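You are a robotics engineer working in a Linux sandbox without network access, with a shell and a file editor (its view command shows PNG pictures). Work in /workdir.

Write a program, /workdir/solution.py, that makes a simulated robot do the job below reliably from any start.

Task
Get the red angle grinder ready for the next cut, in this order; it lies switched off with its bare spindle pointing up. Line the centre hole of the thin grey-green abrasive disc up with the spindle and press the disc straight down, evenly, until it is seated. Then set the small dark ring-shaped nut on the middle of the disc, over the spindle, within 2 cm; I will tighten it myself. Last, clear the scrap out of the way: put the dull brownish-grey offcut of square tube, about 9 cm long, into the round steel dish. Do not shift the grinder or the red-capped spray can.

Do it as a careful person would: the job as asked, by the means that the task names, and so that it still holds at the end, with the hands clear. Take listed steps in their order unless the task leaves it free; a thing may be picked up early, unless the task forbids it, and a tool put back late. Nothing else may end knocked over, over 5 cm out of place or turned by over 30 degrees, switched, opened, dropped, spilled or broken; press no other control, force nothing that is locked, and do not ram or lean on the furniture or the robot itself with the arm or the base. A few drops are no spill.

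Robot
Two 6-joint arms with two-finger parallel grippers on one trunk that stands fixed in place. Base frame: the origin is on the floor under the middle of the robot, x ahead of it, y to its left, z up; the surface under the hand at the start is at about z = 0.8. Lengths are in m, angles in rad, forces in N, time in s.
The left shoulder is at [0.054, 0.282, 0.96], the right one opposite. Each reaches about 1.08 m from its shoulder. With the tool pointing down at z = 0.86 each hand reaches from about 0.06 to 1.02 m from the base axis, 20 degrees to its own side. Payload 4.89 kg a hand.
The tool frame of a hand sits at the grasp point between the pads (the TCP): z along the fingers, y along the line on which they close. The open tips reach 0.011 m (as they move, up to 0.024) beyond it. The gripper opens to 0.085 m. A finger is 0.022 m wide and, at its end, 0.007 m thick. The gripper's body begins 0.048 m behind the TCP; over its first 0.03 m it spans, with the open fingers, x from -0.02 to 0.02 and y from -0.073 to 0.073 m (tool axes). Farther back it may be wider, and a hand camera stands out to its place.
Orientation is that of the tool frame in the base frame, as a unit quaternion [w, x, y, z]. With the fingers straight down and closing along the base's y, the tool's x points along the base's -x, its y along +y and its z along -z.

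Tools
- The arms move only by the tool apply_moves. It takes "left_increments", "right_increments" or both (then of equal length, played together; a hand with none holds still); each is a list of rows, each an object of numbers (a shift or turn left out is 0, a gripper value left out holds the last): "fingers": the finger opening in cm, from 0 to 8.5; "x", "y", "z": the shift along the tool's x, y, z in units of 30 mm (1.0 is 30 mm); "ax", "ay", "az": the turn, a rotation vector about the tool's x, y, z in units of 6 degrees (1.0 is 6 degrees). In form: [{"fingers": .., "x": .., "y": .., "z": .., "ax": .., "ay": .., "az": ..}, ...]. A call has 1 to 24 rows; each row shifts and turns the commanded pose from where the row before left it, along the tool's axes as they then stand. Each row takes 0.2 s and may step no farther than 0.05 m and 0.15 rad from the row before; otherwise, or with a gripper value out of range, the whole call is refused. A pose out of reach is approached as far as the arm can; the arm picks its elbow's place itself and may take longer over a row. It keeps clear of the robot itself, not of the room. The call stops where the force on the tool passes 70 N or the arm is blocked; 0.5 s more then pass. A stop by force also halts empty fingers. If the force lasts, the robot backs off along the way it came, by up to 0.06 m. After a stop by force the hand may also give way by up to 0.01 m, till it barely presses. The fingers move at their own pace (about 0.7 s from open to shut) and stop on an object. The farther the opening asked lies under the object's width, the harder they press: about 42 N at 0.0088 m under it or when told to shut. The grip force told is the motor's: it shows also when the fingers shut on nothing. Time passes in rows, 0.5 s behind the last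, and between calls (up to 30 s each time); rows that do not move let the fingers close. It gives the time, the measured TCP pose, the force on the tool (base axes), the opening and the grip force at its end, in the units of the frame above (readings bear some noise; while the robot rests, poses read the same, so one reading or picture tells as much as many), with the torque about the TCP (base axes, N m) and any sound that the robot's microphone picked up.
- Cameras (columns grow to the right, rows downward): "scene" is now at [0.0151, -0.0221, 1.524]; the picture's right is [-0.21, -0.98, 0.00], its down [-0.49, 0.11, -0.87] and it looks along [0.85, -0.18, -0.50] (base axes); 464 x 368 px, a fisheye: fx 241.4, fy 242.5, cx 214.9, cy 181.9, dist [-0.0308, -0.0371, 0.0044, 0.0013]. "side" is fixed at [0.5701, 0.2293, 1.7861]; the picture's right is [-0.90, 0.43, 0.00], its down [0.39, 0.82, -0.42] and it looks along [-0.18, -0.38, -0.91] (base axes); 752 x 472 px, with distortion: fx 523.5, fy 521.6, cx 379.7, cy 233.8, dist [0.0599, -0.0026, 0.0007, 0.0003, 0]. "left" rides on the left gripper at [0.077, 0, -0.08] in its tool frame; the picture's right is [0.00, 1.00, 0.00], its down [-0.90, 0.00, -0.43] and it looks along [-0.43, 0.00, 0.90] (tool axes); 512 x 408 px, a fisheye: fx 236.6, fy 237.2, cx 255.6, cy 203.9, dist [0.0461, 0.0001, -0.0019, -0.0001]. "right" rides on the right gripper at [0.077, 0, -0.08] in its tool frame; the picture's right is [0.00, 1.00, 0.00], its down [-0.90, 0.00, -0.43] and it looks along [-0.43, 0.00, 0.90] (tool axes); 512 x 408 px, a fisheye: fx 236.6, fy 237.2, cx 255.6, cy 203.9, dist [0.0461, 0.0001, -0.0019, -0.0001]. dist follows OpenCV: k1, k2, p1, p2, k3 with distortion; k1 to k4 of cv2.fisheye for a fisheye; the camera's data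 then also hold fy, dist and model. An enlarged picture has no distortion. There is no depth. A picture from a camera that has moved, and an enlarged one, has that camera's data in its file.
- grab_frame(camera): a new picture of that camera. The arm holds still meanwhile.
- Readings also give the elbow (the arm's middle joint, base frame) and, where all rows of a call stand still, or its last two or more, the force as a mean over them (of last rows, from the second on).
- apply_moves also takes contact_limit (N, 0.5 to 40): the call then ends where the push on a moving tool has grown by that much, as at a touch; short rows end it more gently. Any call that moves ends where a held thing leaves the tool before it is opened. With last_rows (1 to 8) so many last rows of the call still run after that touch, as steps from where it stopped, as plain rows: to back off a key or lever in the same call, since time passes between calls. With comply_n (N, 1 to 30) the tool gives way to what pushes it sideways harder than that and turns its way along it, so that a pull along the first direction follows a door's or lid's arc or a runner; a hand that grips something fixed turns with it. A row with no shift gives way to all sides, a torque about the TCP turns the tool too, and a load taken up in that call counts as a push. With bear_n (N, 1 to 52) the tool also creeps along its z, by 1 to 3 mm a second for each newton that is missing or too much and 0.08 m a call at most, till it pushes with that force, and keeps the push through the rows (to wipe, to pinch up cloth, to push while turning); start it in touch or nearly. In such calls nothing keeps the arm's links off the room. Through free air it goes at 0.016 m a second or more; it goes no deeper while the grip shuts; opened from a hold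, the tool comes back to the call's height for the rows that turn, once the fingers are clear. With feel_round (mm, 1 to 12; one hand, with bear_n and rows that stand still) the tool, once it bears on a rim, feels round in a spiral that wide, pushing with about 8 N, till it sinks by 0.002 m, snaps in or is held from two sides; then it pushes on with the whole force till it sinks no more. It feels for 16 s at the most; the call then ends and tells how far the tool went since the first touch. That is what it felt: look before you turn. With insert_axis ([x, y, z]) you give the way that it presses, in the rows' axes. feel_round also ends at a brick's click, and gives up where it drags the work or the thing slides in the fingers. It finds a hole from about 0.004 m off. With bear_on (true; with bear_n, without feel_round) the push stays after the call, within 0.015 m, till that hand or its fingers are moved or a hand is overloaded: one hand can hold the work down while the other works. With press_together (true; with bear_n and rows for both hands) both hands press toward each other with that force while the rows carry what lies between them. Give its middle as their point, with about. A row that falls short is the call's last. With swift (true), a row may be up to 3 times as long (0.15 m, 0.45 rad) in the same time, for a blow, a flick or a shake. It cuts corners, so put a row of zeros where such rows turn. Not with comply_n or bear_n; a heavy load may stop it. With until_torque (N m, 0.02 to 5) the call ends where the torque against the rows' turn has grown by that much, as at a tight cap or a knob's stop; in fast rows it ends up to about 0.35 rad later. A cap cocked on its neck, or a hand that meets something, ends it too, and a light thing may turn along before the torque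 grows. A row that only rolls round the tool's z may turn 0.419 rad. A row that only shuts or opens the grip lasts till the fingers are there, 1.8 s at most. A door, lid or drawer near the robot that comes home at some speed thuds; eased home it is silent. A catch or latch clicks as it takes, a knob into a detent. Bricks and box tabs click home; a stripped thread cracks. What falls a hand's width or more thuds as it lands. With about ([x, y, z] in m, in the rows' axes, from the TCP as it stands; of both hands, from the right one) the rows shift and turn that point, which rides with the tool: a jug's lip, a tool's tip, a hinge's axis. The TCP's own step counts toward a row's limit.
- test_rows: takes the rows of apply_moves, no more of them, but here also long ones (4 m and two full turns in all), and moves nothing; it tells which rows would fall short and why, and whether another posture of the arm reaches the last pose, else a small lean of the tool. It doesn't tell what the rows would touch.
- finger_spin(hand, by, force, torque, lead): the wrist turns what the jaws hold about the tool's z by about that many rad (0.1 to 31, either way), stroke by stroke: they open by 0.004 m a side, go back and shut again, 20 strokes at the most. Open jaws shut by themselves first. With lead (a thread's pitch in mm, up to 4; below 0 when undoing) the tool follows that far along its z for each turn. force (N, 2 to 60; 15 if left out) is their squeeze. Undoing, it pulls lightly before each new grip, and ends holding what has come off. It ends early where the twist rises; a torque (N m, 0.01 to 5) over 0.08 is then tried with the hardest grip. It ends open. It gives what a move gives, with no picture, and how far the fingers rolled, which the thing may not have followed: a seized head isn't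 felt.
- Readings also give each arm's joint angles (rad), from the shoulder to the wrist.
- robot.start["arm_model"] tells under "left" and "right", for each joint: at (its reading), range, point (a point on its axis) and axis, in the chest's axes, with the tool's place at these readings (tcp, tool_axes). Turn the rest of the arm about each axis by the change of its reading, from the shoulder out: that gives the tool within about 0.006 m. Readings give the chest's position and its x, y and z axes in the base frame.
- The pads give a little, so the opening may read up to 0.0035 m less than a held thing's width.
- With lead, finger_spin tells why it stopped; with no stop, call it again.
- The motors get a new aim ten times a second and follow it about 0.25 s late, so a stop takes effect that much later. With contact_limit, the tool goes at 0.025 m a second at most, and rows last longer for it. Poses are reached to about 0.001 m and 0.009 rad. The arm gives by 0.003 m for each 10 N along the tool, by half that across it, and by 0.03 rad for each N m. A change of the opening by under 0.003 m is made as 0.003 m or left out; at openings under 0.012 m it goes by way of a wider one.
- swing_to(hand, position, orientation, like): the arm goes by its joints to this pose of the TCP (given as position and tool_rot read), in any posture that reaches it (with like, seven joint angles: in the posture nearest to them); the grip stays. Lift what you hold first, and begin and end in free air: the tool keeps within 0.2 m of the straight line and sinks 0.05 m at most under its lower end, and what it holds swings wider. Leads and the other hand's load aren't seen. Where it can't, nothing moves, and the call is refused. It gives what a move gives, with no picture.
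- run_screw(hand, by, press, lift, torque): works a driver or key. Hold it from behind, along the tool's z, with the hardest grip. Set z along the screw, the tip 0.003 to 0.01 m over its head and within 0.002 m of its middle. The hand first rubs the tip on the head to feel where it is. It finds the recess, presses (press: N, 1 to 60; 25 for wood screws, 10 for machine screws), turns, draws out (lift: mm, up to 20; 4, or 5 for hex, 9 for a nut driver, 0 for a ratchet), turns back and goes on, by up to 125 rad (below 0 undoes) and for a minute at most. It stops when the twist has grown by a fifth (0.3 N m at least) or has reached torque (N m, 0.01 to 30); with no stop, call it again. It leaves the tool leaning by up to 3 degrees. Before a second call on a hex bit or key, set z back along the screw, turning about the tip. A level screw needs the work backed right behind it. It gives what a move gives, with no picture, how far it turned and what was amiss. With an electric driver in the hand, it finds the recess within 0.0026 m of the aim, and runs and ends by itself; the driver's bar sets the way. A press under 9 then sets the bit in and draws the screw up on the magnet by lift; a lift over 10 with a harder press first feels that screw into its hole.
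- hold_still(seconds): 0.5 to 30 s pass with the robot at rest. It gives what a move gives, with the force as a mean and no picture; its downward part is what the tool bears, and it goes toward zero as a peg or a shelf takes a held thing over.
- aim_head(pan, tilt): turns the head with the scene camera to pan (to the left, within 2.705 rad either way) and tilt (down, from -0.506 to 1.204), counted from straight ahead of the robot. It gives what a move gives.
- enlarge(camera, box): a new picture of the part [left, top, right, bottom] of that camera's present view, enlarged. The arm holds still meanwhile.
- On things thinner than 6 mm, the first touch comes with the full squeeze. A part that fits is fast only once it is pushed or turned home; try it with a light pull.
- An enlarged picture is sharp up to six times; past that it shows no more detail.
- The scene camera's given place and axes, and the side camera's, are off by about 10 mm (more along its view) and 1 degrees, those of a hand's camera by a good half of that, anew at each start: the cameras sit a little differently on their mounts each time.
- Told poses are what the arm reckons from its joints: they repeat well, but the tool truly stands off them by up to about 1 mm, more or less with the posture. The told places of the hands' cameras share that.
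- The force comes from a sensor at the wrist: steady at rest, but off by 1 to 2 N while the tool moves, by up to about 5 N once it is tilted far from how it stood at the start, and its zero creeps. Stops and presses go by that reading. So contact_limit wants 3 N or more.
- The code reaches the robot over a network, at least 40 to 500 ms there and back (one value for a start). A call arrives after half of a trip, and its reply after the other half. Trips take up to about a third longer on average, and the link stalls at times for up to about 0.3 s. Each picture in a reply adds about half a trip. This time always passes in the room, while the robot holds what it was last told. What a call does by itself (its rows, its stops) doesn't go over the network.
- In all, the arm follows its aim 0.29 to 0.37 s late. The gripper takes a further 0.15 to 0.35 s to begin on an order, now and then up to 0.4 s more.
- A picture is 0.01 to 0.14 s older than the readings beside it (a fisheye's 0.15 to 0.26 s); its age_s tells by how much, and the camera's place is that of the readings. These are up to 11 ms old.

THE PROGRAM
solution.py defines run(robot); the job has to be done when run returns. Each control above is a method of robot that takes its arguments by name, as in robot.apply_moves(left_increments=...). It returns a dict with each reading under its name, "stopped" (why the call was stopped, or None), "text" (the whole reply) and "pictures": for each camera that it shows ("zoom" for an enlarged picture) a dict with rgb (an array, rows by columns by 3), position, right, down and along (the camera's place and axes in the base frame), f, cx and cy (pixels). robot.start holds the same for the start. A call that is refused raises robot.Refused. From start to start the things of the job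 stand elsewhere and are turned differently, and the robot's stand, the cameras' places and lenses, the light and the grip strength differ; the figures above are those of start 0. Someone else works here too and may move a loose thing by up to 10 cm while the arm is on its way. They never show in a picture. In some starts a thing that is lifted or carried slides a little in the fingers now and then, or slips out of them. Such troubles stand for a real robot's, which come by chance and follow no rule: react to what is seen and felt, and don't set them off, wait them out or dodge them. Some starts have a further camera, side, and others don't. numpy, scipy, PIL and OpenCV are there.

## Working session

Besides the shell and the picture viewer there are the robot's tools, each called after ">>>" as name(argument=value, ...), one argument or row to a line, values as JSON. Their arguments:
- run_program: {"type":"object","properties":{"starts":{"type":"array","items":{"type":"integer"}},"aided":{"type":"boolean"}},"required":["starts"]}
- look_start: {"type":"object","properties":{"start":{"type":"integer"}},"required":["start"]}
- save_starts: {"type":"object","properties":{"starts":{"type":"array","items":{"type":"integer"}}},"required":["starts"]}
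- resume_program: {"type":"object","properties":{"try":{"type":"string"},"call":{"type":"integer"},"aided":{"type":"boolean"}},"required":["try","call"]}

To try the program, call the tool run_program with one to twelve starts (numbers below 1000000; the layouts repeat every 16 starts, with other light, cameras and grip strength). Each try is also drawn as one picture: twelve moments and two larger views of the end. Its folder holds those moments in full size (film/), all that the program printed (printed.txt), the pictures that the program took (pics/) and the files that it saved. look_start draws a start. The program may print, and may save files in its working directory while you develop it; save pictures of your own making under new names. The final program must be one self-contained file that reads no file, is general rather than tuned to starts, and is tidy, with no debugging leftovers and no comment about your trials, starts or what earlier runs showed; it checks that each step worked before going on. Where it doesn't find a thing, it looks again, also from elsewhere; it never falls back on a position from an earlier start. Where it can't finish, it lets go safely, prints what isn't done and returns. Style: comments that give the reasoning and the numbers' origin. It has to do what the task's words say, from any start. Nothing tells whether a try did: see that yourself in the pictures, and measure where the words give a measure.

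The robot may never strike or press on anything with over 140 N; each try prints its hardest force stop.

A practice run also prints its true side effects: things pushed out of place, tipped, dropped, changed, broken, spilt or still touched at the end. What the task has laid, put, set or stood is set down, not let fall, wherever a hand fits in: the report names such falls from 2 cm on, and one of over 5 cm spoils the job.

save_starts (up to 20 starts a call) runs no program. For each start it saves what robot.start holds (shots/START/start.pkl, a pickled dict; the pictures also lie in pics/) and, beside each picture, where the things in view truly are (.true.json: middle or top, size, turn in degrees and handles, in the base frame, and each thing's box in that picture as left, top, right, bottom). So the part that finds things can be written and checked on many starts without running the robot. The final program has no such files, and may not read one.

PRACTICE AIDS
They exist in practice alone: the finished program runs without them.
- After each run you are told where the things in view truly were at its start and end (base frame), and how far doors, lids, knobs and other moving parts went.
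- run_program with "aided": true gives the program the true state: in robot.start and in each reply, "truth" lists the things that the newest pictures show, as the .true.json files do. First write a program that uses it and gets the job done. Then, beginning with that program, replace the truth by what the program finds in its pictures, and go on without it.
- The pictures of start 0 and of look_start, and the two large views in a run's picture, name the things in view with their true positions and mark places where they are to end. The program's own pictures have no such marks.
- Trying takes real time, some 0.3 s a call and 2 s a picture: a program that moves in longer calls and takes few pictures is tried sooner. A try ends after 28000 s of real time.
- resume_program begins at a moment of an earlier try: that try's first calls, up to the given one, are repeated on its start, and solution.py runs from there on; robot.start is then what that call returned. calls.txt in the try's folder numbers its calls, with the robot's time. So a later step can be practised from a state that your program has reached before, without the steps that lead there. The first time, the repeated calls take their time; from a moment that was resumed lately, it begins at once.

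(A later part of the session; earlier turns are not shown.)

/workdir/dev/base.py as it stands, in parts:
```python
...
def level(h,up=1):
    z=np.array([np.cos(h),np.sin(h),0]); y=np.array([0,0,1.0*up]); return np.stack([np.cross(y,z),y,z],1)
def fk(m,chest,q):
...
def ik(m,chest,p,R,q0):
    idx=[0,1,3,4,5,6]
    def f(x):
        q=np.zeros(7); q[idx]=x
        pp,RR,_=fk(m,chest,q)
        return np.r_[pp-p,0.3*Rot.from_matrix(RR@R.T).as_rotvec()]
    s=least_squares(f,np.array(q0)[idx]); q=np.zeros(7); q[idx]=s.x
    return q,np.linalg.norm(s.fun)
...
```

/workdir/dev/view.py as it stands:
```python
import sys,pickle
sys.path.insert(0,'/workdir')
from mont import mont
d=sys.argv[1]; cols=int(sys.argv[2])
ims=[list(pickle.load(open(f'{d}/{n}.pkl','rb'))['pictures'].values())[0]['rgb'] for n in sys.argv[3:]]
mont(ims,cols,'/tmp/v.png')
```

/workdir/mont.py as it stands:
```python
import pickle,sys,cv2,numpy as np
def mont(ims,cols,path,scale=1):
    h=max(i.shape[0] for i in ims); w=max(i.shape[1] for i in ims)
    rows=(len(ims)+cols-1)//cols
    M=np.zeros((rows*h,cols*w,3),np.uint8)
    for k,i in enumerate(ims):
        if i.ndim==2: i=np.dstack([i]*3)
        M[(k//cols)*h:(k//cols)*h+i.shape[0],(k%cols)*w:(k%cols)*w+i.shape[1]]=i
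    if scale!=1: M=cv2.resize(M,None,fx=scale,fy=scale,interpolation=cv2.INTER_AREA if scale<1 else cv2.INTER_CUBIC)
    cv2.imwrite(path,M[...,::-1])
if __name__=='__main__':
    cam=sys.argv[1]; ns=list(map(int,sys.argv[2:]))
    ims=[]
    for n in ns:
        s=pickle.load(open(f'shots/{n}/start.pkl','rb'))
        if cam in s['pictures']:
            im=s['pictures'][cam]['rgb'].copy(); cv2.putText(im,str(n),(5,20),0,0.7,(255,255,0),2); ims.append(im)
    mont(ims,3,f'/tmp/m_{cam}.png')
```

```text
truly, at the end (base frame, m): grinder spindle middle [0.492, 0.175, 0.875], turned to -0.0 degrees (shut 0.0, open 360.0); knurled flange nut middle [0.55, 0.04, 0.804], turned 90.0 degrees; spare abrasive disc middle [0.67, -0.1, 1.0], turned 90.0 degrees; dull tube offcut middle [0.4, -0.014, 0.81], turned 90.0 degrees; steel parts dish middle [0.38, -0.2, 0.821], turned 90.0 degrees; angle grinder middle [0.371, 0.181, 0.834], turned -3.0 degrees; grinder switch middle [0.394, 0.213, 0.83], slid to 0.0 (shut 0.0, open 0.013); lid middle [0.67, -0.1, 0.973], turned 90.0 degrees; tape measure middle [0.521, -0.218, 0.818], turned 113.0 degrees; tape lock middle [0.529, -0.253, 0.818], slid to 0.0 (shut 0.0, open 0.012); tape hook middle [0.568, -0.244, 0.818], slid to -0.0 (shut 0.0, open 1.0); wrist strap middle [0.494, -0.106, 0.803]; spray can middle [0.67, -0.1, 0.889], turned 90.0 degrees; marked wedge middle [0.665, 0.319, 0.838], turned 152.0 degrees; earth clamp middle [0.727, -0.385, 0.909], turned 96.0 degrees; combination square middle [0.416, -0.46, 0.809], turned 164.0 degrees
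truly, parts that move: grinder spindle turns from 0 (shut) to 360 (open) degrees: -0 at the start, -0 to -0 on the way, -0 at the end; grinder switch slides from 0 (shut) to 13 (open) mm: 0 at the start, 0 to 0 on the way, 0 at the end; earth clamp lever turns from -4 (shut) to 36 (open) degrees: -0.3 at the start, -0.3 to -0.3 on the way, -0.3 at the end; rule lock nut turns from 0 (shut) to 120 (open) degrees: 0 at the start, 0 to 0 on the way, 0 at the end; spindle lock button slides from 0 (shut) to 4 (open) mm: -0 at the start, -0 to -0 on the way, -0 at the end; tape hook slides from 0 (shut) to 1000 (open) mm: -0 at the start, -0 to -0 on the way, -0 at the end; tape lock slides from 0 (shut) to 12 (open) mm: 0 at the start, 0 to 0 on the way, 0 at the end
 left [0.52, 0.1903, 1.2194] [-0.001, 0.0, 1.0, 0.0] F [0.2, -0.4, 0.1] T [0.05, 0.01, 0.01] op 0.0851 0.1 q [0.199, 0.028, 0.0, 1.346, 1.374, 1.571, 0.199] None 1.9 []
 right [0.5203, -0.1897, 1.2197] [0.0, 0.0, 1.0, 0.0] F [-0.8, -0.9, -0.1] T [0.12, -0.12, 0.0] op 0.0851 0.1 q [0.201, 0.03, 0.0, 1.344, 1.374, 1.571, 0.199] None 1.9 []
 left [0.5205, 0.1903, 1.1009] [0.001, -0.609, 0.793, -0.002] F [-0.4, 0.1, 0.6] T [-0.02, -0.06, 0.02] op 0.0851 0.0 q [0.199, 0.014, 0.0, 1.665, 1.684, 1.571, 1.51] None 7.8 []
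 right [0.5204, -0.1897, 1.0999] [-0.001, -0.609, 0.793, 0.0] F [-0.5, -0.4, 0.3] T [0.07, -0.06, 0.02] op 0.0851 0.1 q [0.201, 0.017, 0.0, 1.662, 1.677, 1.571, -1.11] None 7.8 []
 left [0.5202, 0.1902, 1.1009] [-0.001, 0.609, 0.793, -0.001] F [0.1, -0.1, 0.6] T [0.02, 0.01, 0.0] op 0.0851 0.1 q [0.199, 0.017, 0.0, 1.66, 1.674, 1.569, -1.112] None 15.3 []
 right [0.5204, -0.1897, 1.1002] [0.0, 0.61, 0.792, -0.001] F [0.1, -0.8, 0.9] T [0.11, 0.03, -0.01] op 0.0851 0.1 q [0.201, 0.017, 0.0, 1.662, 1.679, 1.571, 1.513] None 15.3 []
 left [0.52, 0.1902, 1.1] [-0.173, 0.002, 0.985, 0.001] F [0.2, 0.0, 0.2] T [0.03, -0.02, 0.0] op 0.0851 0.1 q [0.173, 0.208, 0.0, 1.4, 1.264, 1.515, 0.159] None 21.0 []
 right [0.5201, -0.1899, 1.1001] [-0.171, -0.002, 0.985, -0.001] F [0.0, -0.7, 0.4] T [0.1, -0.01, -0.01] op 0.0851 0.0 q [0.173, 0.206, 0.0, 1.401, 1.269, 1.517, 0.161] None 21.0 []
 left [0.5196, 0.1898, 1.1004] [0.0, -0.001, 0.985, 0.173] F [1.1, -0.1, 0.8] T [-0.02, 0.13, 0.09] op 0.0851 0.0 q [0.354, 0.119, 0.0, 1.559, 1.552, 1.895, 0.375] None 24.4 []
 right [0.5197, -0.1904, 1.1002] [0.001, -0.001, 0.985, 0.174] F [-0.5, -0.9, -0.9] T [0.15, -0.05, -0.05] op 0.0851 0.1 q [0.028, -0.056, 0.0, 1.775, 1.73, 1.222, 0.026] None 24.4 []
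 left [0.5204, 0.1903, 1.0995] [-0.001, -0.001, 0.985, -0.173] F [-1.6, -0.2, 0.6] T [0.05, -0.22, 0.05] op 0.0851 0.1 q [0.03, -0.054, 0.0, 1.773, 1.728, 1.223, 0.031] None 28.0 []
 right [0.5208, -0.1896, 1.1002] [-0.002, 0.003, 0.985, -0.174] F [0.3, -0.4, 1.6] T [0.12, 0.05, 0.04] op 0.0851 0.1 q [0.353, 0.126, 0.0, 1.55, 1.545, 1.895, 0.38] None 28.0 []
 left [0.4402, 0.1899, 1.1001] [0.002, -0.001, 1.0, 0.001] F [0.2, -0.6, 0.7] T [0.08, 0.01, 0.0] op 0.0851 0.1 q [0.239, -0.159, 0.0, 1.826, 1.67, 1.573, 0.239] None 31.1 []
 right [0.4401, -0.1903, 1.0998] [0.0, -0.001, 1.0, 0.002] F [0.0, 0.0, 0.3] T [0.0, 0.01, -0.02] op 0.0851 0.0 q [0.236, -0.159, 0.0, 1.826, 1.669, 1.569, 0.234] None 31.1 []

start 7: the program ran to its end; ended at 32 s after 27 calls; force stops 0; side effects: none; picture: runs/012_start7/film.png
truly, at the start (base frame, m): grinder spindle middle [0.443, 0.176, 0.874], turned to -0.0 degrees (shut 0.0, open 360.0); knurled flange nut middle [0.5, 0.04, 0.804], turned 90.0 degrees; spare abrasive disc middle [0.62, -0.1, 1.0], turned 90.0 degrees; dull tube offcut middle [0.35, -0.014, 0.81], turned 90.0 degrees; steel parts dish middle [0.33, -0.2, 0.821], turned 90.0 degrees; lid middle [0.62, -0.1, 0.973], turned 90.0 degrees; spray can middle [0.62, -0.1, 0.889], turned 90.0 degrees; tape measure middle [0.471, -0.218, 0.818], turned 113.0 degrees; earth clamp middle [0.677, -0.385, 0.909], turned 96.0 degrees; earth clamp lever middle [0.683, -0.433, 0.926], turned to -0.3 degrees (shut -4.0, open 36.0); wrist strap middle [0.444, -0.106, 0.803]; spindle lock button middle [0.474, 0.173, 0.842], slid to -0.0 (shut 0.0, open 0.004); angle grinder middle [0.321, 0.181, 0.835], turned -3.0 degrees; grinder switch middle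 [0.344, 0.214, 0.831], slid to 0.0 (shut 0.0, open 0.013)
truly, at the end (base frame, m): grinder spindle middle [0.443, 0.175, 0.874], turned to -0.0 degrees (shut 0.0, open 360.0); knurled flange nut middle [0.5, 0.04, 0.804], turned 90.0 degrees; spare abrasive disc middle [0.62, -0.1, 1.0], turned 90.0 degrees; dull tube offcut middle [0.35, -0.014, 0.81], turned 90.0 degrees; steel parts dish middle [0.33, -0.2, 0.821], turned 90.0 degrees; lid middle [0.62, -0.1, 0.973], turned 90.0 degrees; angle grinder middle [0.322, 0.181, 0.835], turned -3.0 degrees; tape measure middle [0.471, -0.218, 0.818], turned 113.0 degrees; grinder switch middle [0.345, 0.214, 0.831], slid to 0.0 (shut 0.0, open 0.013); tape lock middle [0.479, -0.253, 0.818], slid to 0.0 (shut 0.0, open 0.012); tape hook middle [0.518, -0.244, 0.818], slid to -0.0 (shut 0.0, open 1.0); spray can middle [0.62, -0.1, 0.889], turned 90.0 degrees; wrist strap middle [0.444, -0.106, 0.803]; marked wedge middle [0.615, 0.319, 0.838], turned 152.0 degrees; earth clamp middle [0.676, -0.385, 0.909], turned 96.0 degrees; earth clamp lever middle [0.681, -0.433, 0.926], turned to -0.3 degrees (shut -4.0, open 36.0)
truly, parts that move: grinder spindle turns from 0 (shut) to 360 (open) degrees: -0 at the start, -0 to -0 on the way, -0 at the end; earth clamp lever turns from -4 (shut) to 36 (open) degrees: -0.3 at the start, -0.3 to -0.3 on the way, -0.3 at the end; spindle lock button slides from 0 (shut) to 4 (open) mm: -0 at the start, -0 to -0 on the way, -0 at the end; grinder switch slides from 0 (shut) to 13 (open) mm: 0 at the start, 0 to 0 on the way, 0 at the end; tape hook slides from 0 (shut) to 1000 (open) mm: -0 at the start, -0 to -0 on the way, -0 at the end; tape lock slides from 0 (shut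) to 12 (open) mm: 0 at the start, 0 to 0 on the way, 0 at the end
 left [0.5201, 0.1896, 1.2201] [0.001, 0.0, 1.0, 0.0] F [-0.8, 0.0, 0.4] T [0.02, -0.11, 0.0] op 0.0851 0.1 q [0.201, 0.028, 0.0, 1.346, 1.375, 1.571, 0.201] None 1.9 []
 right [0.5201, -0.1902, 1.22] [0.0, 0.0, 1.0, 0.001] F [0.3, 0.0, -0.2] T [0.0, 0.04, 0.01] op 0.0851 0.1 q [0.199, 0.03, 0.0, 1.344, 1.372, 1.569, 0.199] None 1.9 []
 left [0.5198, 0.1903, 1.1] [-0.001, -0.61, 0.792, 0.001] F [0.6, -0.3, 0.4] T [0.07, 0.09, -0.01] op 0.0851 0.1 q [0.199, 0.016, 0.0, 1.663, 1.679, 1.571, 1.511] None 7.6 []
 right [0.5197, -0.1901, 1.1004] [-0.002, -0.607, 0.794, 0.0] F [0.7, 0.2, 0.1] T [-0.02, 0.1, 0.01] op 0.0851 0.0 q [0.201, 0.017, 0.0, 1.66, 1.674, 1.573, -1.105] None 7.6 []
 left [0.5203, 0.1898, 1.1] [0.001, 0.61, 0.792, 0.0] F [-0.1, 0.2, -1.2] T [-0.02, 0.0, -0.01] op 0.0851 0.0 q [0.201, 0.016, 0.0, 1.665, 1.682, 1.571, -1.112] None 15.0 []
 right [0.5207, -0.1902, 1.1003] [-0.001, 0.606, 0.795, 0.001] F [0.4, 0.4, 0.0] T [-0.06, 0.07, 0.0] op 0.0851 0.0 q [0.197, 0.017, 0.0, 1.663, 1.681, 1.567, 1.499] None 15.0 []
 left [0.5203, 0.1901, 1.1002] [-0.175, 0.0, 0.985, 0.003] F [1.3, -1.3, 0.3] T [0.14, 0.15, -0.06] op 0.0851 0.0 q [0.173, 0.213, 0.0, 1.393, 1.258, 1.517, 0.162] None 20.9 []
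 right [0.519, -0.1894, 1.1002] [-0.173, 0.001, 0.985, -0.001] F [0.9, 0.4, -0.4] T [-0.06, 0.11, -0.01] op 0.0851 0.0 q [0.173, 0.206, 0.0, 1.401, 1.265, 1.513, 0.164] None 20.9 []
 left [0.519, 0.1895, 1.1005] [0.003, 0.001, 0.985, 0.171] F [2.0, 1.8, 0.1] T [-0.23, 0.28, 0.1] op 0.0851 0.1 q [0.353, 0.113, 0.0, 1.564, 1.56, 1.894, 0.37] None 24.2 []
 right [0.5202, -0.1909, 1.0999] [0.001, -0.001, 0.985, 0.174] F [0.9, 0.2, -0.9] T [0.02, 0.16, 0.02] op 0.0851 0.1 q [0.026, -0.056, 0.0, 1.775, 1.73, 1.22, 0.024] None 24.2 []
 left [0.5209, 0.1906, 1.0995] [-0.003, -0.001, 0.985, -0.173] F [-1.2, -2.6, -0.2] T [0.35, -0.17, 0.07] op 0.0851 0.2 q [0.03, -0.049, 0.0, 1.768, 1.723, 1.223, 0.031] None 27.7 []
 right [0.5202, -0.1892, 1.0996] [0.0, 0.0, 0.985, -0.175] F [0.0, -0.1, 0.0] T [0.02, -0.03, -0.01] op 0.0851 0.0 q [0.356, 0.122, 0.0, 1.557, 1.552, 1.899, 0.377] None 27.7 []
 left [0.4395, 0.1902, 1.1005] [0.002, -0.001, 1.0, 0.0] F [0.6, -0.4, -0.2] T [0.08, 0.09, 0.0] op 0.0851 0.0 q [0.237, -0.161, 0.0, 1.827, 1.67, 1.571, 0.239] None 30.9 []
 right [0.4407, -0.19, 1.1007] [0.001, 0.0, 1.0, 0.002] F [0.5, -0.2, 0.3] T [0.04, 0.08, -0.01] op 0.0851 0.1 q [0.236, -0.157, 0.0, 1.824, 1.669, 1.567, 0.234] None 30.9 []
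```

```bash
ls /workdir/runs
```

```text
002_start0
003_start0
004_start0
005_start0
006_start0
007_start0
008_start0
009_start0
010_start0
011_start0
012_start0
012_start1
012_start2
012_start3
012_start4
012_start5
012_start6
012_start7
```

```bash
cd /workdir/dev; python3 view.py ../runs/012_start4 4 left0 left1 left2 left3 right0 right1 right4 right6 left0z left1z right0z right2z
```

```text
(no output)
```

View /tmp/v.png

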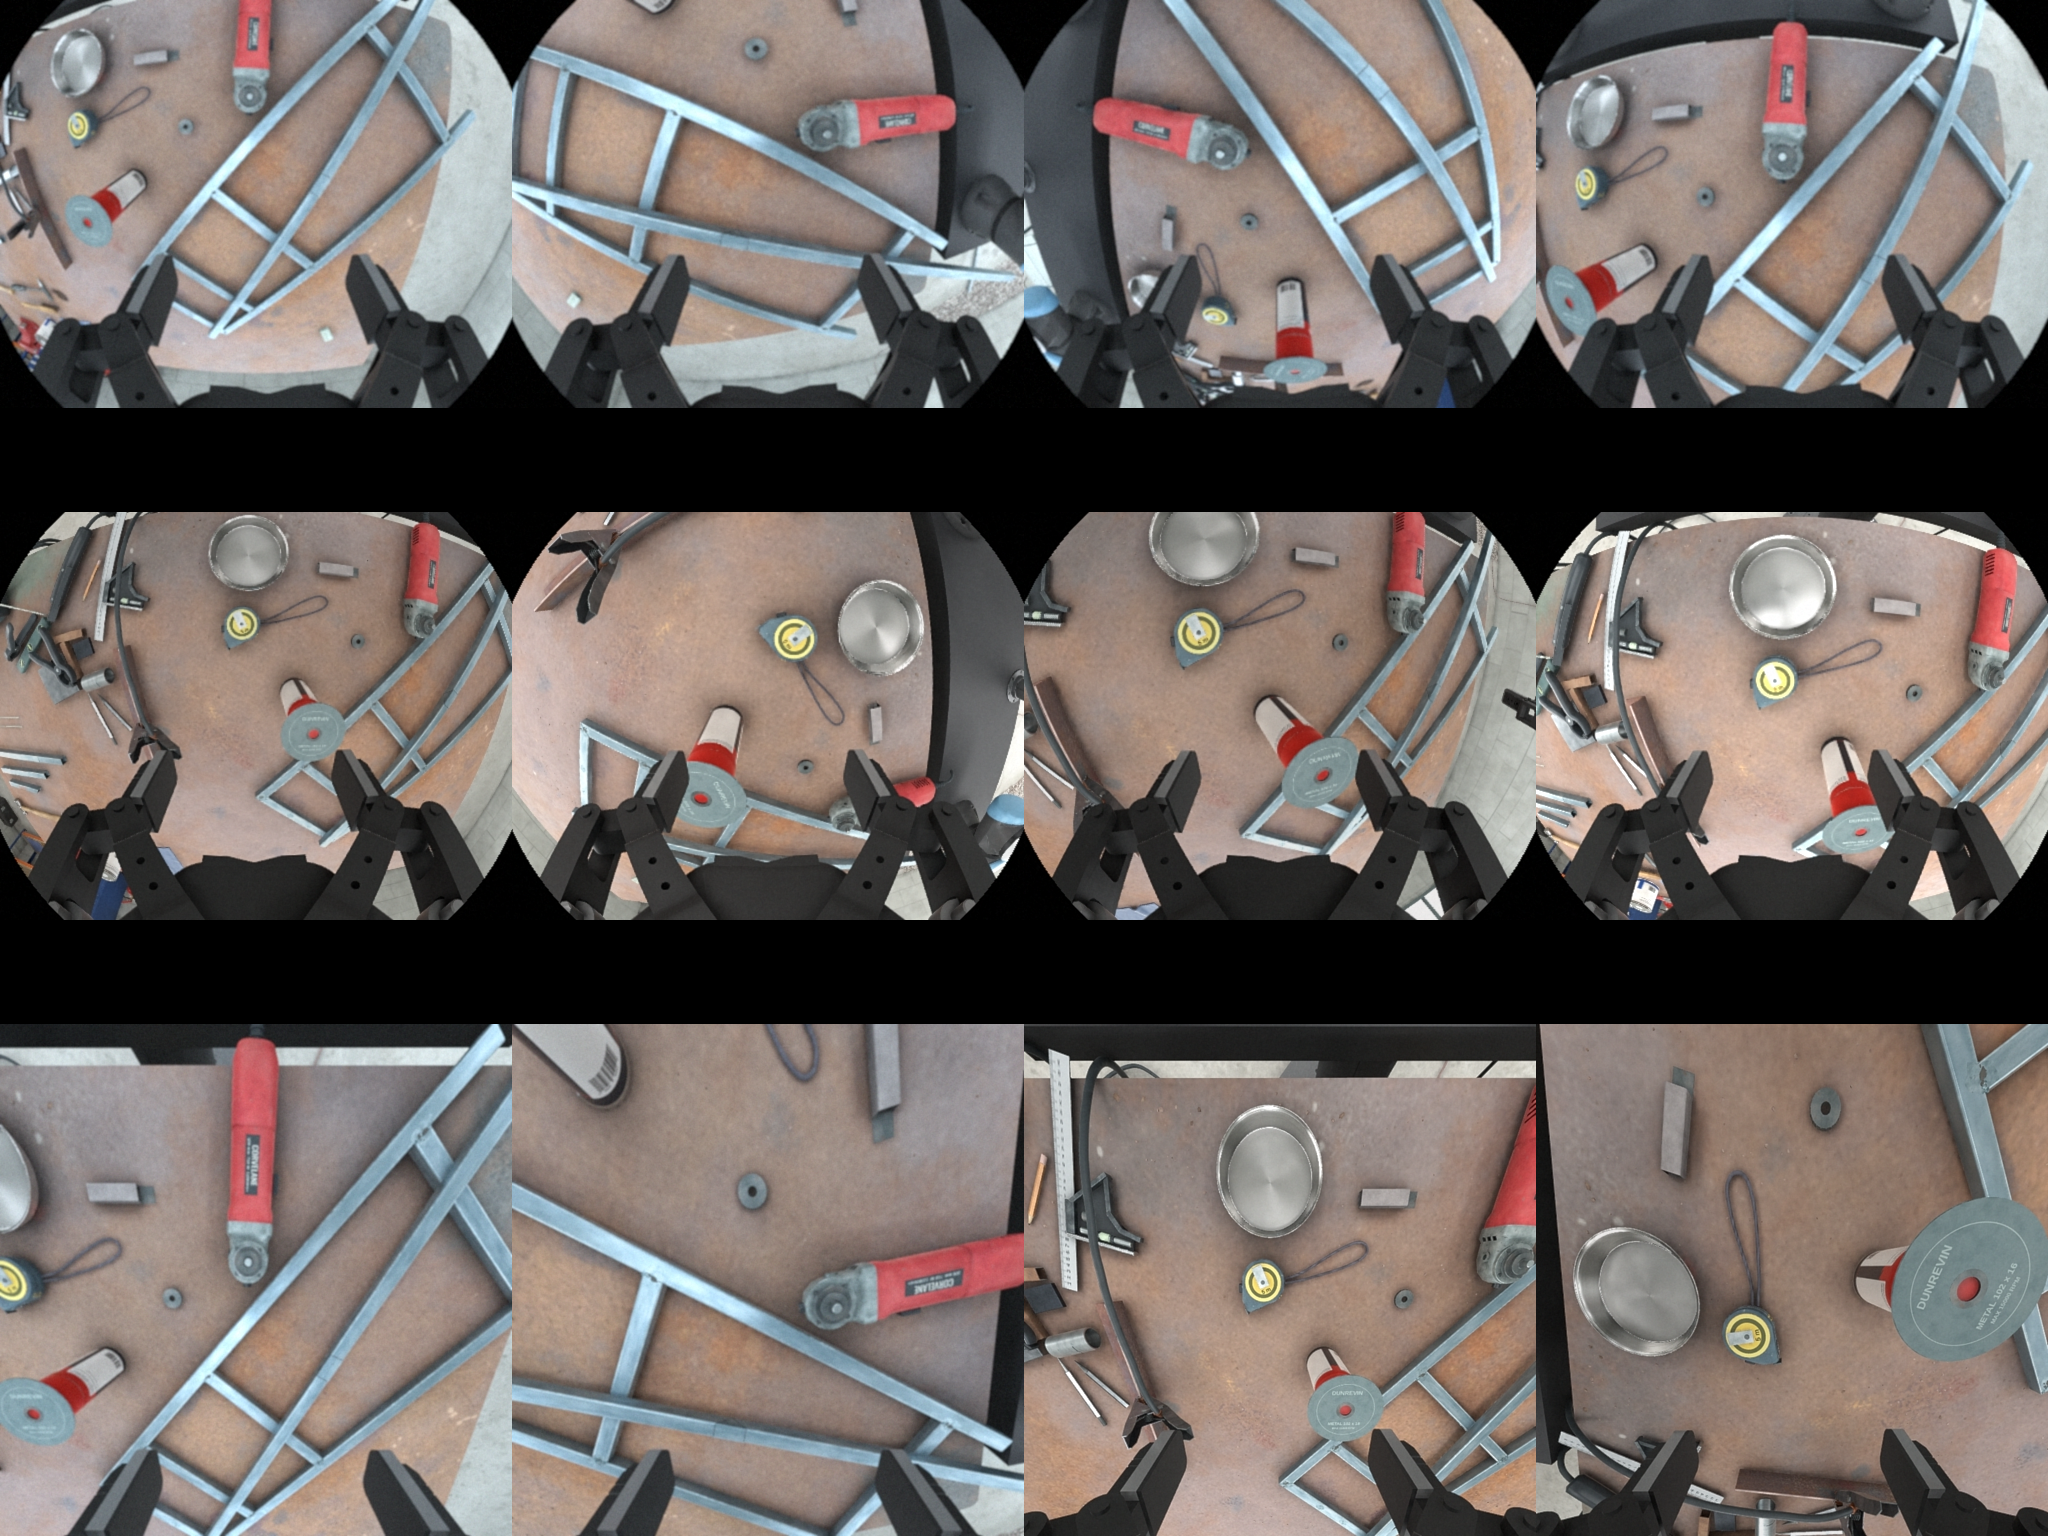

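```bash
mkdir -p /workdir/src; cd /workdir/src; cat > a_geom.py <<'EOF'
import cv2
import numpy as np
from scipy.optimize import least_squares
from scipy.spatial.transform import Rotation

UP = np.array([0.0, 0.0, 1.0])
DOWN = np.diag([-1.0, 1.0, -1.0])   # fingers down, closing along the base's y


def turn(vector):
    return Rotation.from_rotvec(vector).as_matrix()


def flat(angle):
    return np.array([np.cos(angle), np.sin(angle), 0.0])


def at_height(point, z):
    return np.array([point[0], point[1], z])


class View:
    """A picture with its camera. `mount` (shift and turn in the camera's own
    axes) is what has to be added to the told place to get the true one."""

    def __init__(self, picture, mount=None):
        self.picture = picture
        self.rgb = np.asarray(picture["rgb"], np.float32)
        self.focal = np.array([picture["f"], picture.get("fy", picture["f"])])
        self.middle = np.array([picture["cx"], picture["cy"]])
        self.dist = picture["dist"] if picture.get("model") == "fisheye" else None
        axes = np.array([picture["right"], picture["down"], picture["along"]]).T
        self.told = np.array(picture["position"]), Rotation.from_matrix(axes).as_matrix()
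        self.remount(np.zeros(6) if mount is None else mount)

    def remount(self, mount):
        place, axes = self.told
        self.place = place + axes @ mount[:3]
        self.axes = axes @ turn(mount[3:])

    def pixels(self, points):
        local = (np.asarray(points) - self.place) @ self.axes
        if self.dist is None:
            scale = 1 / np.maximum(local[..., 2], 1e-6)
        else:
            radius = np.maximum(np.hypot(local[..., 0], local[..., 1]), 1e-9)
            angle = np.arctan2(radius, local[..., 2])
            scale = angle * np.polyval([*self.dist[3::-1], 1.0], angle ** 2) / radius
        return local[..., :2] * scale[..., None] * self.focal + self.middle

    def sample(self, points):
        """The colours at a 2-d array of points, and which of them are in view."""
        uv = self.pixels(points).astype(np.float32)
        rows, columns = self.rgb.shape[:2]
        seen = (uv >= 0).all(-1) & (uv[..., 0] <= columns - 1) & (uv[..., 1] <= rows - 1)
        colours = cv2.remap(self.rgb, uv[..., 0], uv[..., 1], cv2.INTER_CUBIC,
                            borderMode=cv2.BORDER_REPLICATE)
        return colours, seen


class Grid:
    """A level square of points; rows run along the base's x, columns along y."""

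    def __init__(self, centre, half, step):
        self.step = step
        count = int(round(half / step))
        self.corner = np.asarray(centre, float) - [count * step, count * step, 0]
        self.points = self.at(*np.mgrid[:2 * count + 1, :2 * count + 1])

    def at(self, row, column):
        row, column = np.asarray(row, float), np.asarray(column, float)
        return self.corner + self.step * np.stack([row, column, 0 * row], -1)
EOF
cat > ../dev/t_cal.py <<'EOF'
import sys,pickle,time
sys.path.insert(0,'/workdir/src'); sys.path.insert(0,'/workdir')
from a_geom import *
from mont import mont
def load(d,n):
    r=pickle.load(open(f'/workdir/runs/{d}/{n}.pkl','rb')); return r
def pic(r): return list(r['pictures'].values())[0]
def texture(view,grid):
    col,seen=view.sample(grid.points)
    uv=view.pixels(grid.points)
    seen&=(uv[...,1]<view.middle[1]+0.1*view.focal[1])&(np.linalg.norm((uv-view.middle)/view.focal,axis=-1)<1.05)
    g=np.log(col.mean(-1).clip(0)+10)
    g=cv2.GaussianBlur(g,(0,0),1.0)-cv2.GaussianBlur(g,(0,0),6)
    g=g/np.sqrt(cv2.GaussianBlur(g*g,(0,0),8)+0.01**2)
    return np.clip(128+45*g,0,255).astype(np.uint8),cv2.erode(seen.astype(np.uint8),np.ones((21,21),np.uint8))
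def tracks(views,centre):
    grid=Grid(centre,0.33,0.0015)
    tex=[texture(v,grid) for v in views]
    out=[]
    n=len(views)
    for ref in range(n):
        g,m=tex[ref]
        p=cv2.goodFeaturesToTrack(g,150,0.05,14,mask=m,blockSize=9)
        P=np.full((len(p),n,3),np.nan)
        for k,(g2,m2) in enumerate(tex):
            q,ok,_=cv2.calcOpticalFlowPyrLK(g,g2,p,None,winSize=(21,21),maxLevel=2)
            b,ok2,_=cv2.calcOpticalFlowPyrLK(g2,g,q,None,winSize=(21,21),maxLevel=2)
            q=q[:,0]; ij=np.clip(np.round(q).astype(int),0,len(g)-1)
            good=(ok[:,0]&ok2[:,0]&m2[ij[:,1],ij[:,0]]).astype(bool)&(np.linalg.norm(b-p,axis=-1)[:,0]<0.5)
            for i in np.nonzero(good)[0]:
                a=cv2.getRectSubPix(g,(21,21),tuple(map(float,p[i,0])));c=cv2.getRectSubPix(g2,(21,21),tuple(map(float,q[i])))
                good[i]=cv2.matchTemplate(a,c,cv2.TM_CCOEFF_NORMED)[0,0]>0.6
            P[good,k]=grid.at(q[good,1],q[good,0])
        out.append(P[np.isfinite(P[...,0]).sum(1)>=3])
    return np.concatenate(out),tex
def calibrate(views,centre,mount=np.zeros(6)):
    for it in range(2):
        P,tex=tracks(views,centre)
        has=np.isfinite(P[...,0])
        rays=np.stack([(np.nan_to_num(P[:,k])-v.place)@v.axes for k,v in enumerate(views)],1)
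        rays/=np.linalg.norm(rays,axis=-1,keepdims=True)
        def tri(m):
            for v in views: v.remount(m)
            D=np.stack([rays[:,k]@v.axes.T for k,v in enumerate(views)],1); C=np.array([v.place for v in views])
            A=(np.eye(3)-D[...,None]*D[...,None,:])*has[...,None,None]
            X=np.linalg.solve(A.sum(1),np.einsum('nkij,kj->ni',A,C)[...,None])[...,0]
            d=X[:,None]-C
            return X,np.cross(d/np.linalg.norm(d,axis=-1,keepdims=True),D)*has[...,None]
        def res(m):
            return np.r_[np.linalg.norm(tri(m)[1].reshape(len(P),-1),axis=1)/np.sqrt(2*has.sum(1)-3)/0.001,m[:3]/0.02,m[3:]/0.03]
        w=np.ones(len(P))
        for s in (0.008,0.004,0.002,0.001,0.001):
            r=least_squares(lambda m:np.r_[(tri(m)[1]*w[:,None,None])[has].ravel()/0.001,m[:3]/0.006,m[3:]/0.01],mount,x_scale=0.001,max_nfev=3)
            mount=r.x
            X,e=tri(mount); e=np.linalg.norm(e.reshape(len(P),-1),axis=1)/np.sqrt(2*has.sum(1)-3)
            w=1/(1+(e/s)**2)
        z=X[w>0.5,2]
        near=np.abs(z[:,None]-z)<0.002
        z0=np.median(z[near[near.sum(1).argmax()]])
        centre=at_height(centre,z0)
    return mount,z0,len(P),np.median(e),(w>0.5).sum(),tex
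if __name__=='__main__':
  for s in range(8):
    for h,sg in (('left',1),('right',-1)):
        t=time.time()
        views=[View(pic(load(f'012_start{s}',f'{h}{k}'))) for k in range(7)]
        m,z0,n,e,k,tex=calibrate(views,np.array([0.5,sg*0.19,0.8]))
        print(s,h,np.round(m*1000,1),'z %.4f'%z0,n,k,'e %.5f'%e,'%.1fs'%(time.time()-t))
        if s==4 and h=='left': mont([g*m for g,m in tex],4,'/tmp/v.png')
EOF
cd ../dev; python3 t_cal.py
```

```text
0 left [  0.4  -6.8 -10.1  -0.2  -4.   -1.2] z 0.8007 866 721 e 0.00059 4.8s
0 right [-0.1  1.5  8.2 -6.7  0.9 -4.6] z 0.7995 867 753 e 0.00068 4.6s
1 left [-2.4  3.7  3.4  0.1 10.1  5.6] z 0.8012 862 742 e 0.00056 4.2s
1 right [-0.6  2.4  5.  -7.7  0.7 -5.8] z 0.8002 877 803 e 0.00053 3.8s
2 left [ 1.   2.6 -1.8  3.7 -6.8 11.4] z 0.8008 776 629 e 0.00064 3.5s
2 right [  1.6   2.7  12.1 -11.9   9.    6.6] z 0.8003 830 749 e 0.00045 3.4s
3 left [ 3.2 -0.9 -9.9 -9.8  9.1  2.5] z 0.8016 890 721 e 0.00068 4.0s
3 right [-0.3  2.  18.7 -9.7  6.7 -1.2] z 0.7993 884 729 e 0.00070 4.1s
4 left [-2.5 -1.3  5.1 -2.3 -1.2 -0.6] z 0.8003 807 436 e 0.00096 4.2s
4 right [ 1.8  5.5 -6.5  6.5  3.6  6.3] z 0.7998 892 844 e 0.00053 4.7s
5 left [-3.   1.5 -4.8  6.8  0.9 -3.3] z 0.8010 761 574 e 0.00073 4.0s
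5 right [-3.7 -0.9 -2.3  0.8  5.6  3.6] z 0.8000 763 527 e 0.00081 3.3s
6 left [ 2.7 -4.2 -1.9 -7.4 -1.  -6.3] z 0.8008 855 591 e 0.00080 3.5s
6 right [ -6.2  -1.5  -2.9  10.6  -2.6 -19.5] z 0.7984 852 694 e 0.00075 3.2s
7 left [ 0.6 -0.8 -1.5 -8.6  3.5  3.2] z 0.8014 913 812 e 0.00043 3.4s
7 right [ 0.1  5.7 -6.5 -8.3 -6.9  0.7] z 0.7990 762 496 e 0.00088 3.5s
```

View /tmp/v.png

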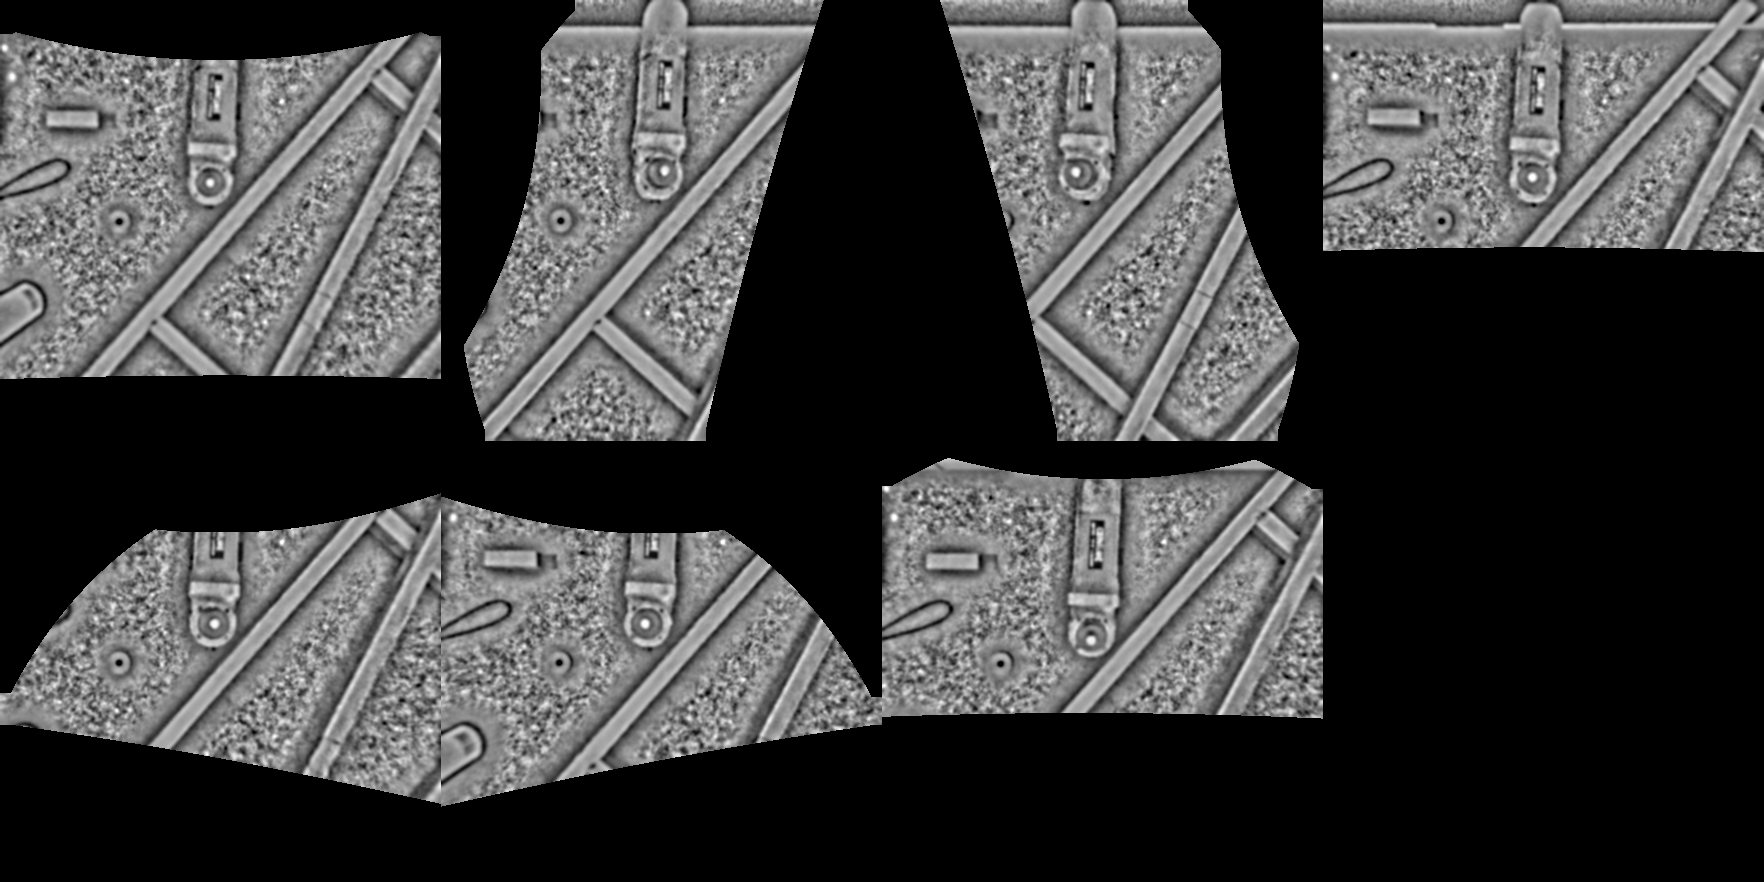

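```bash
cd /workdir/dev; cat > t_cache.py <<'EOF'
from t_cal import *
import pickle
M={}
for s in range(8):
    for h,sg in (('left',1),('right',-1)):
        views=[View(pic(load(f'012_start{s}',f'{h}{k}'))) for k in range(7)]
        m,z0,n,e,k,tex=calibrate(views,np.array([0.5,sg*0.19,0.8]))
        M[s,h]=(m,z0)
pickle.dump(M,open('/workdir/dev/mounts012.pkl','wb'))
EOF
python3 t_cache.py; cat > t_map.py <<'EOF'
from t_cal import *
import warnings; warnings.simplefilter('ignore')
M=pickle.load(open('/workdir/dev/mounts012.pkl','rb'))
def views_of(s): return [View(pic(load(f'012_start{s}',f'{h}{k}')),M[s,h][0]) for h in('left','right') for k in range(7)]
def fused(views,grid):
    st=[]
    for v in views:
        col,seen=v.sample(grid.points); uv=v.pixels(grid.points); d=(uv-v.middle)/v.focal
        seen&=(d[...,1]<0.1)&(np.linalg.norm(d,axis=-1)<1.0)
        L=np.log(col.clip(0)+8); L-=np.median(L[seen],0); L[~seen]=np.nan
        st.append(L)
    return np.nan_to_num(np.nanmedian(st,0))
if __name__=='__main__':
    ims=[]
    for s in (0,4,5,7):
        V=views_of(s)
        F=fused(V,Grid([0.5,-0.05,0.815],0.36,0.0015))
        ims.append(np.clip(np.exp(F)*[150,125,112],0,255).astype(np.uint8))
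    for s in (0,4,5,7):
        V=views_of(s)
        F=fused(V,Grid([0.5,-0.05,0.815],0.36,0.0015))
        ims.append(np.clip(160+300*(F[...,0]-F[...,2]),0,255).astype(np.uint8))
    mont(ims,4,'/tmp/v.png')
EOF
python3 t_map.py
```

```text
(no output)
```

View /tmp/v.png

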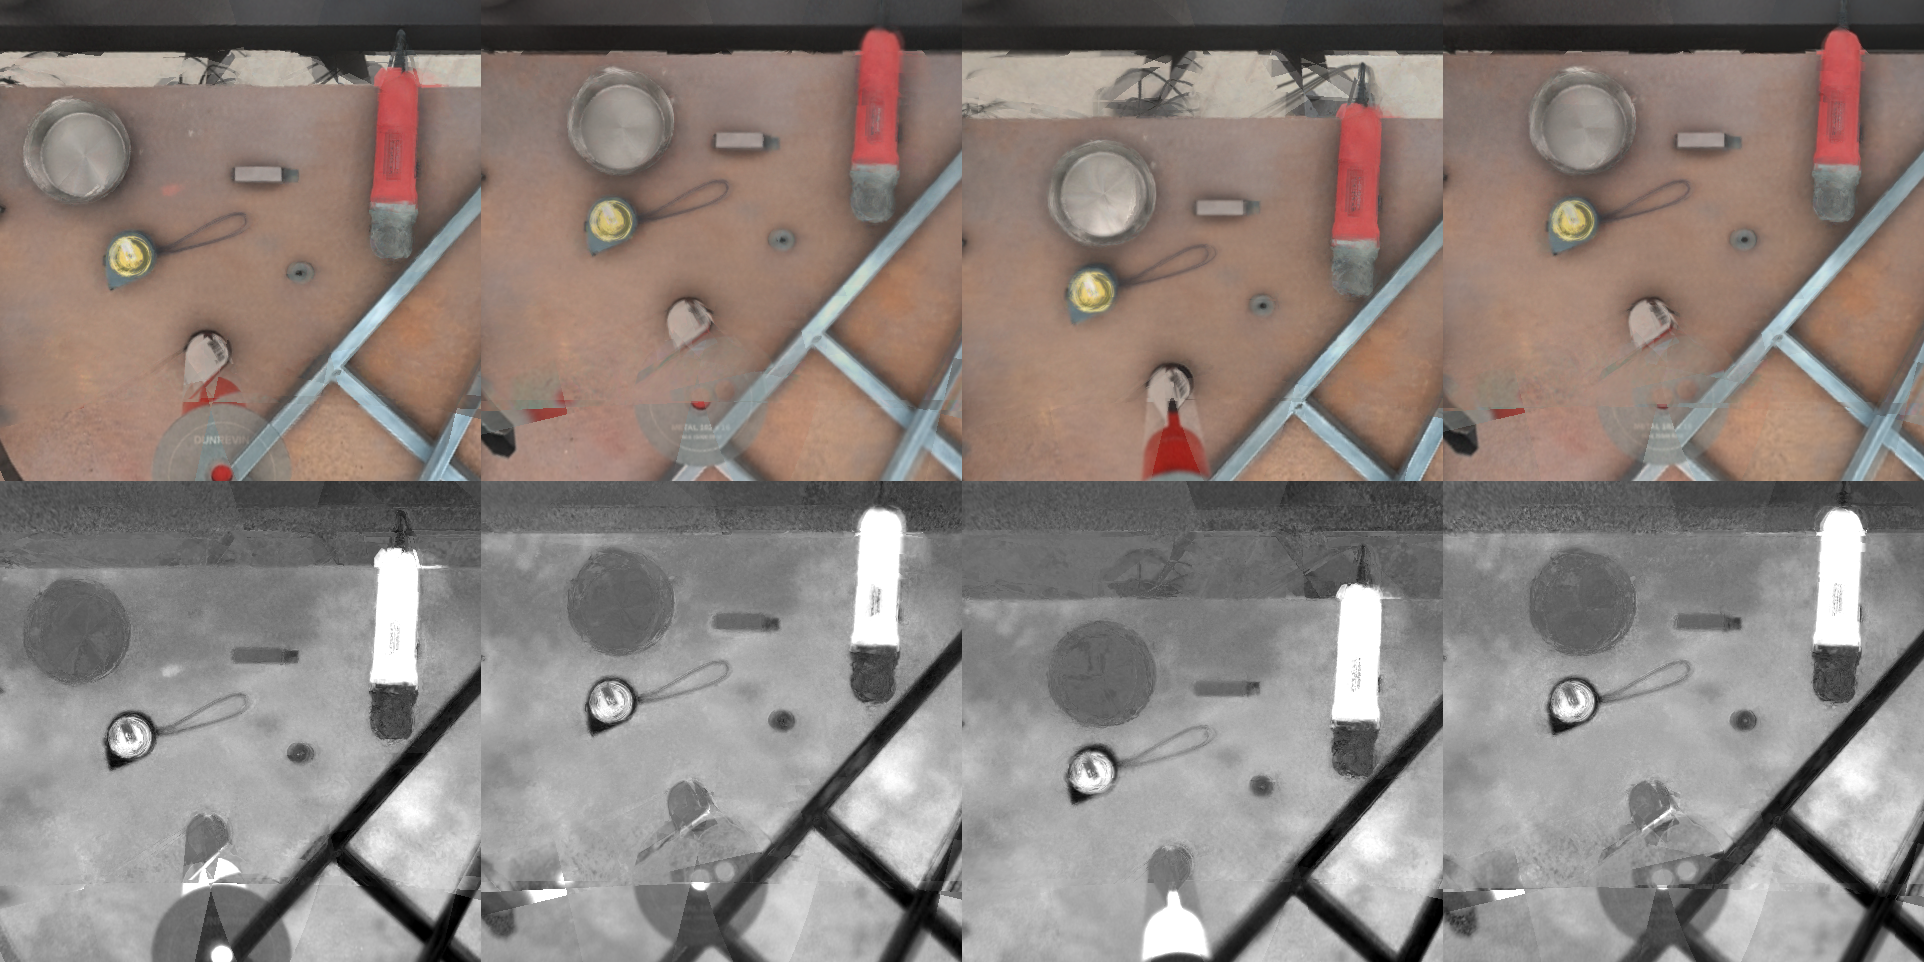

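```bash
cd /workdir; ls runs/011_start0/film; python3 - <<'EOF'
import pickle,numpy as np,sys
sys.path.insert(0,'dev')
from base import *
s=pickle.load(open('shots/3/start.pkl','rb'))
m=s['arm_model']['right']; ch=np.array(s['chest position'])
print({k:np.round(v,3).tolist() for k,v in m.items()})
for hd in (70,85,95):
    R=level(np.radians(hd),-1); p=np.array([0.492,0.175,0.877])-0.061*R[:,2]
    q,e=ik(m,ch,p,R,[0.3,0.6,0,1.9,0.9,-0.45,1.5])
    print(hd,np.round(q,2),round(e,5),np.round(fk(m,ch,q)[2],3).tolist())
EOF
```

```text
00_98s.png
01_103s.png
02_109s.png
03_123s.png
04_135s.png
05_145s.png
06_157s.png
07_168s.png
08_180s.png
09_202s.png
10_213s.png
11_213s.pngTraceback (most recent call last):
  File "<stdin>", line 6, in <module>
    return _wrapfunc(a, 'round', decimals=decimals, out=out)
    return _wrapit(obj, method, *args, **kwds)
    result = getattr(arr, method)(*args, **kwds)
numpy._core._exceptions._UFuncOutputCastingError: Cannot cast ufunc 'multiply' output from dtype('float64') to dtype('bool') with casting rule 'same_kind'
```

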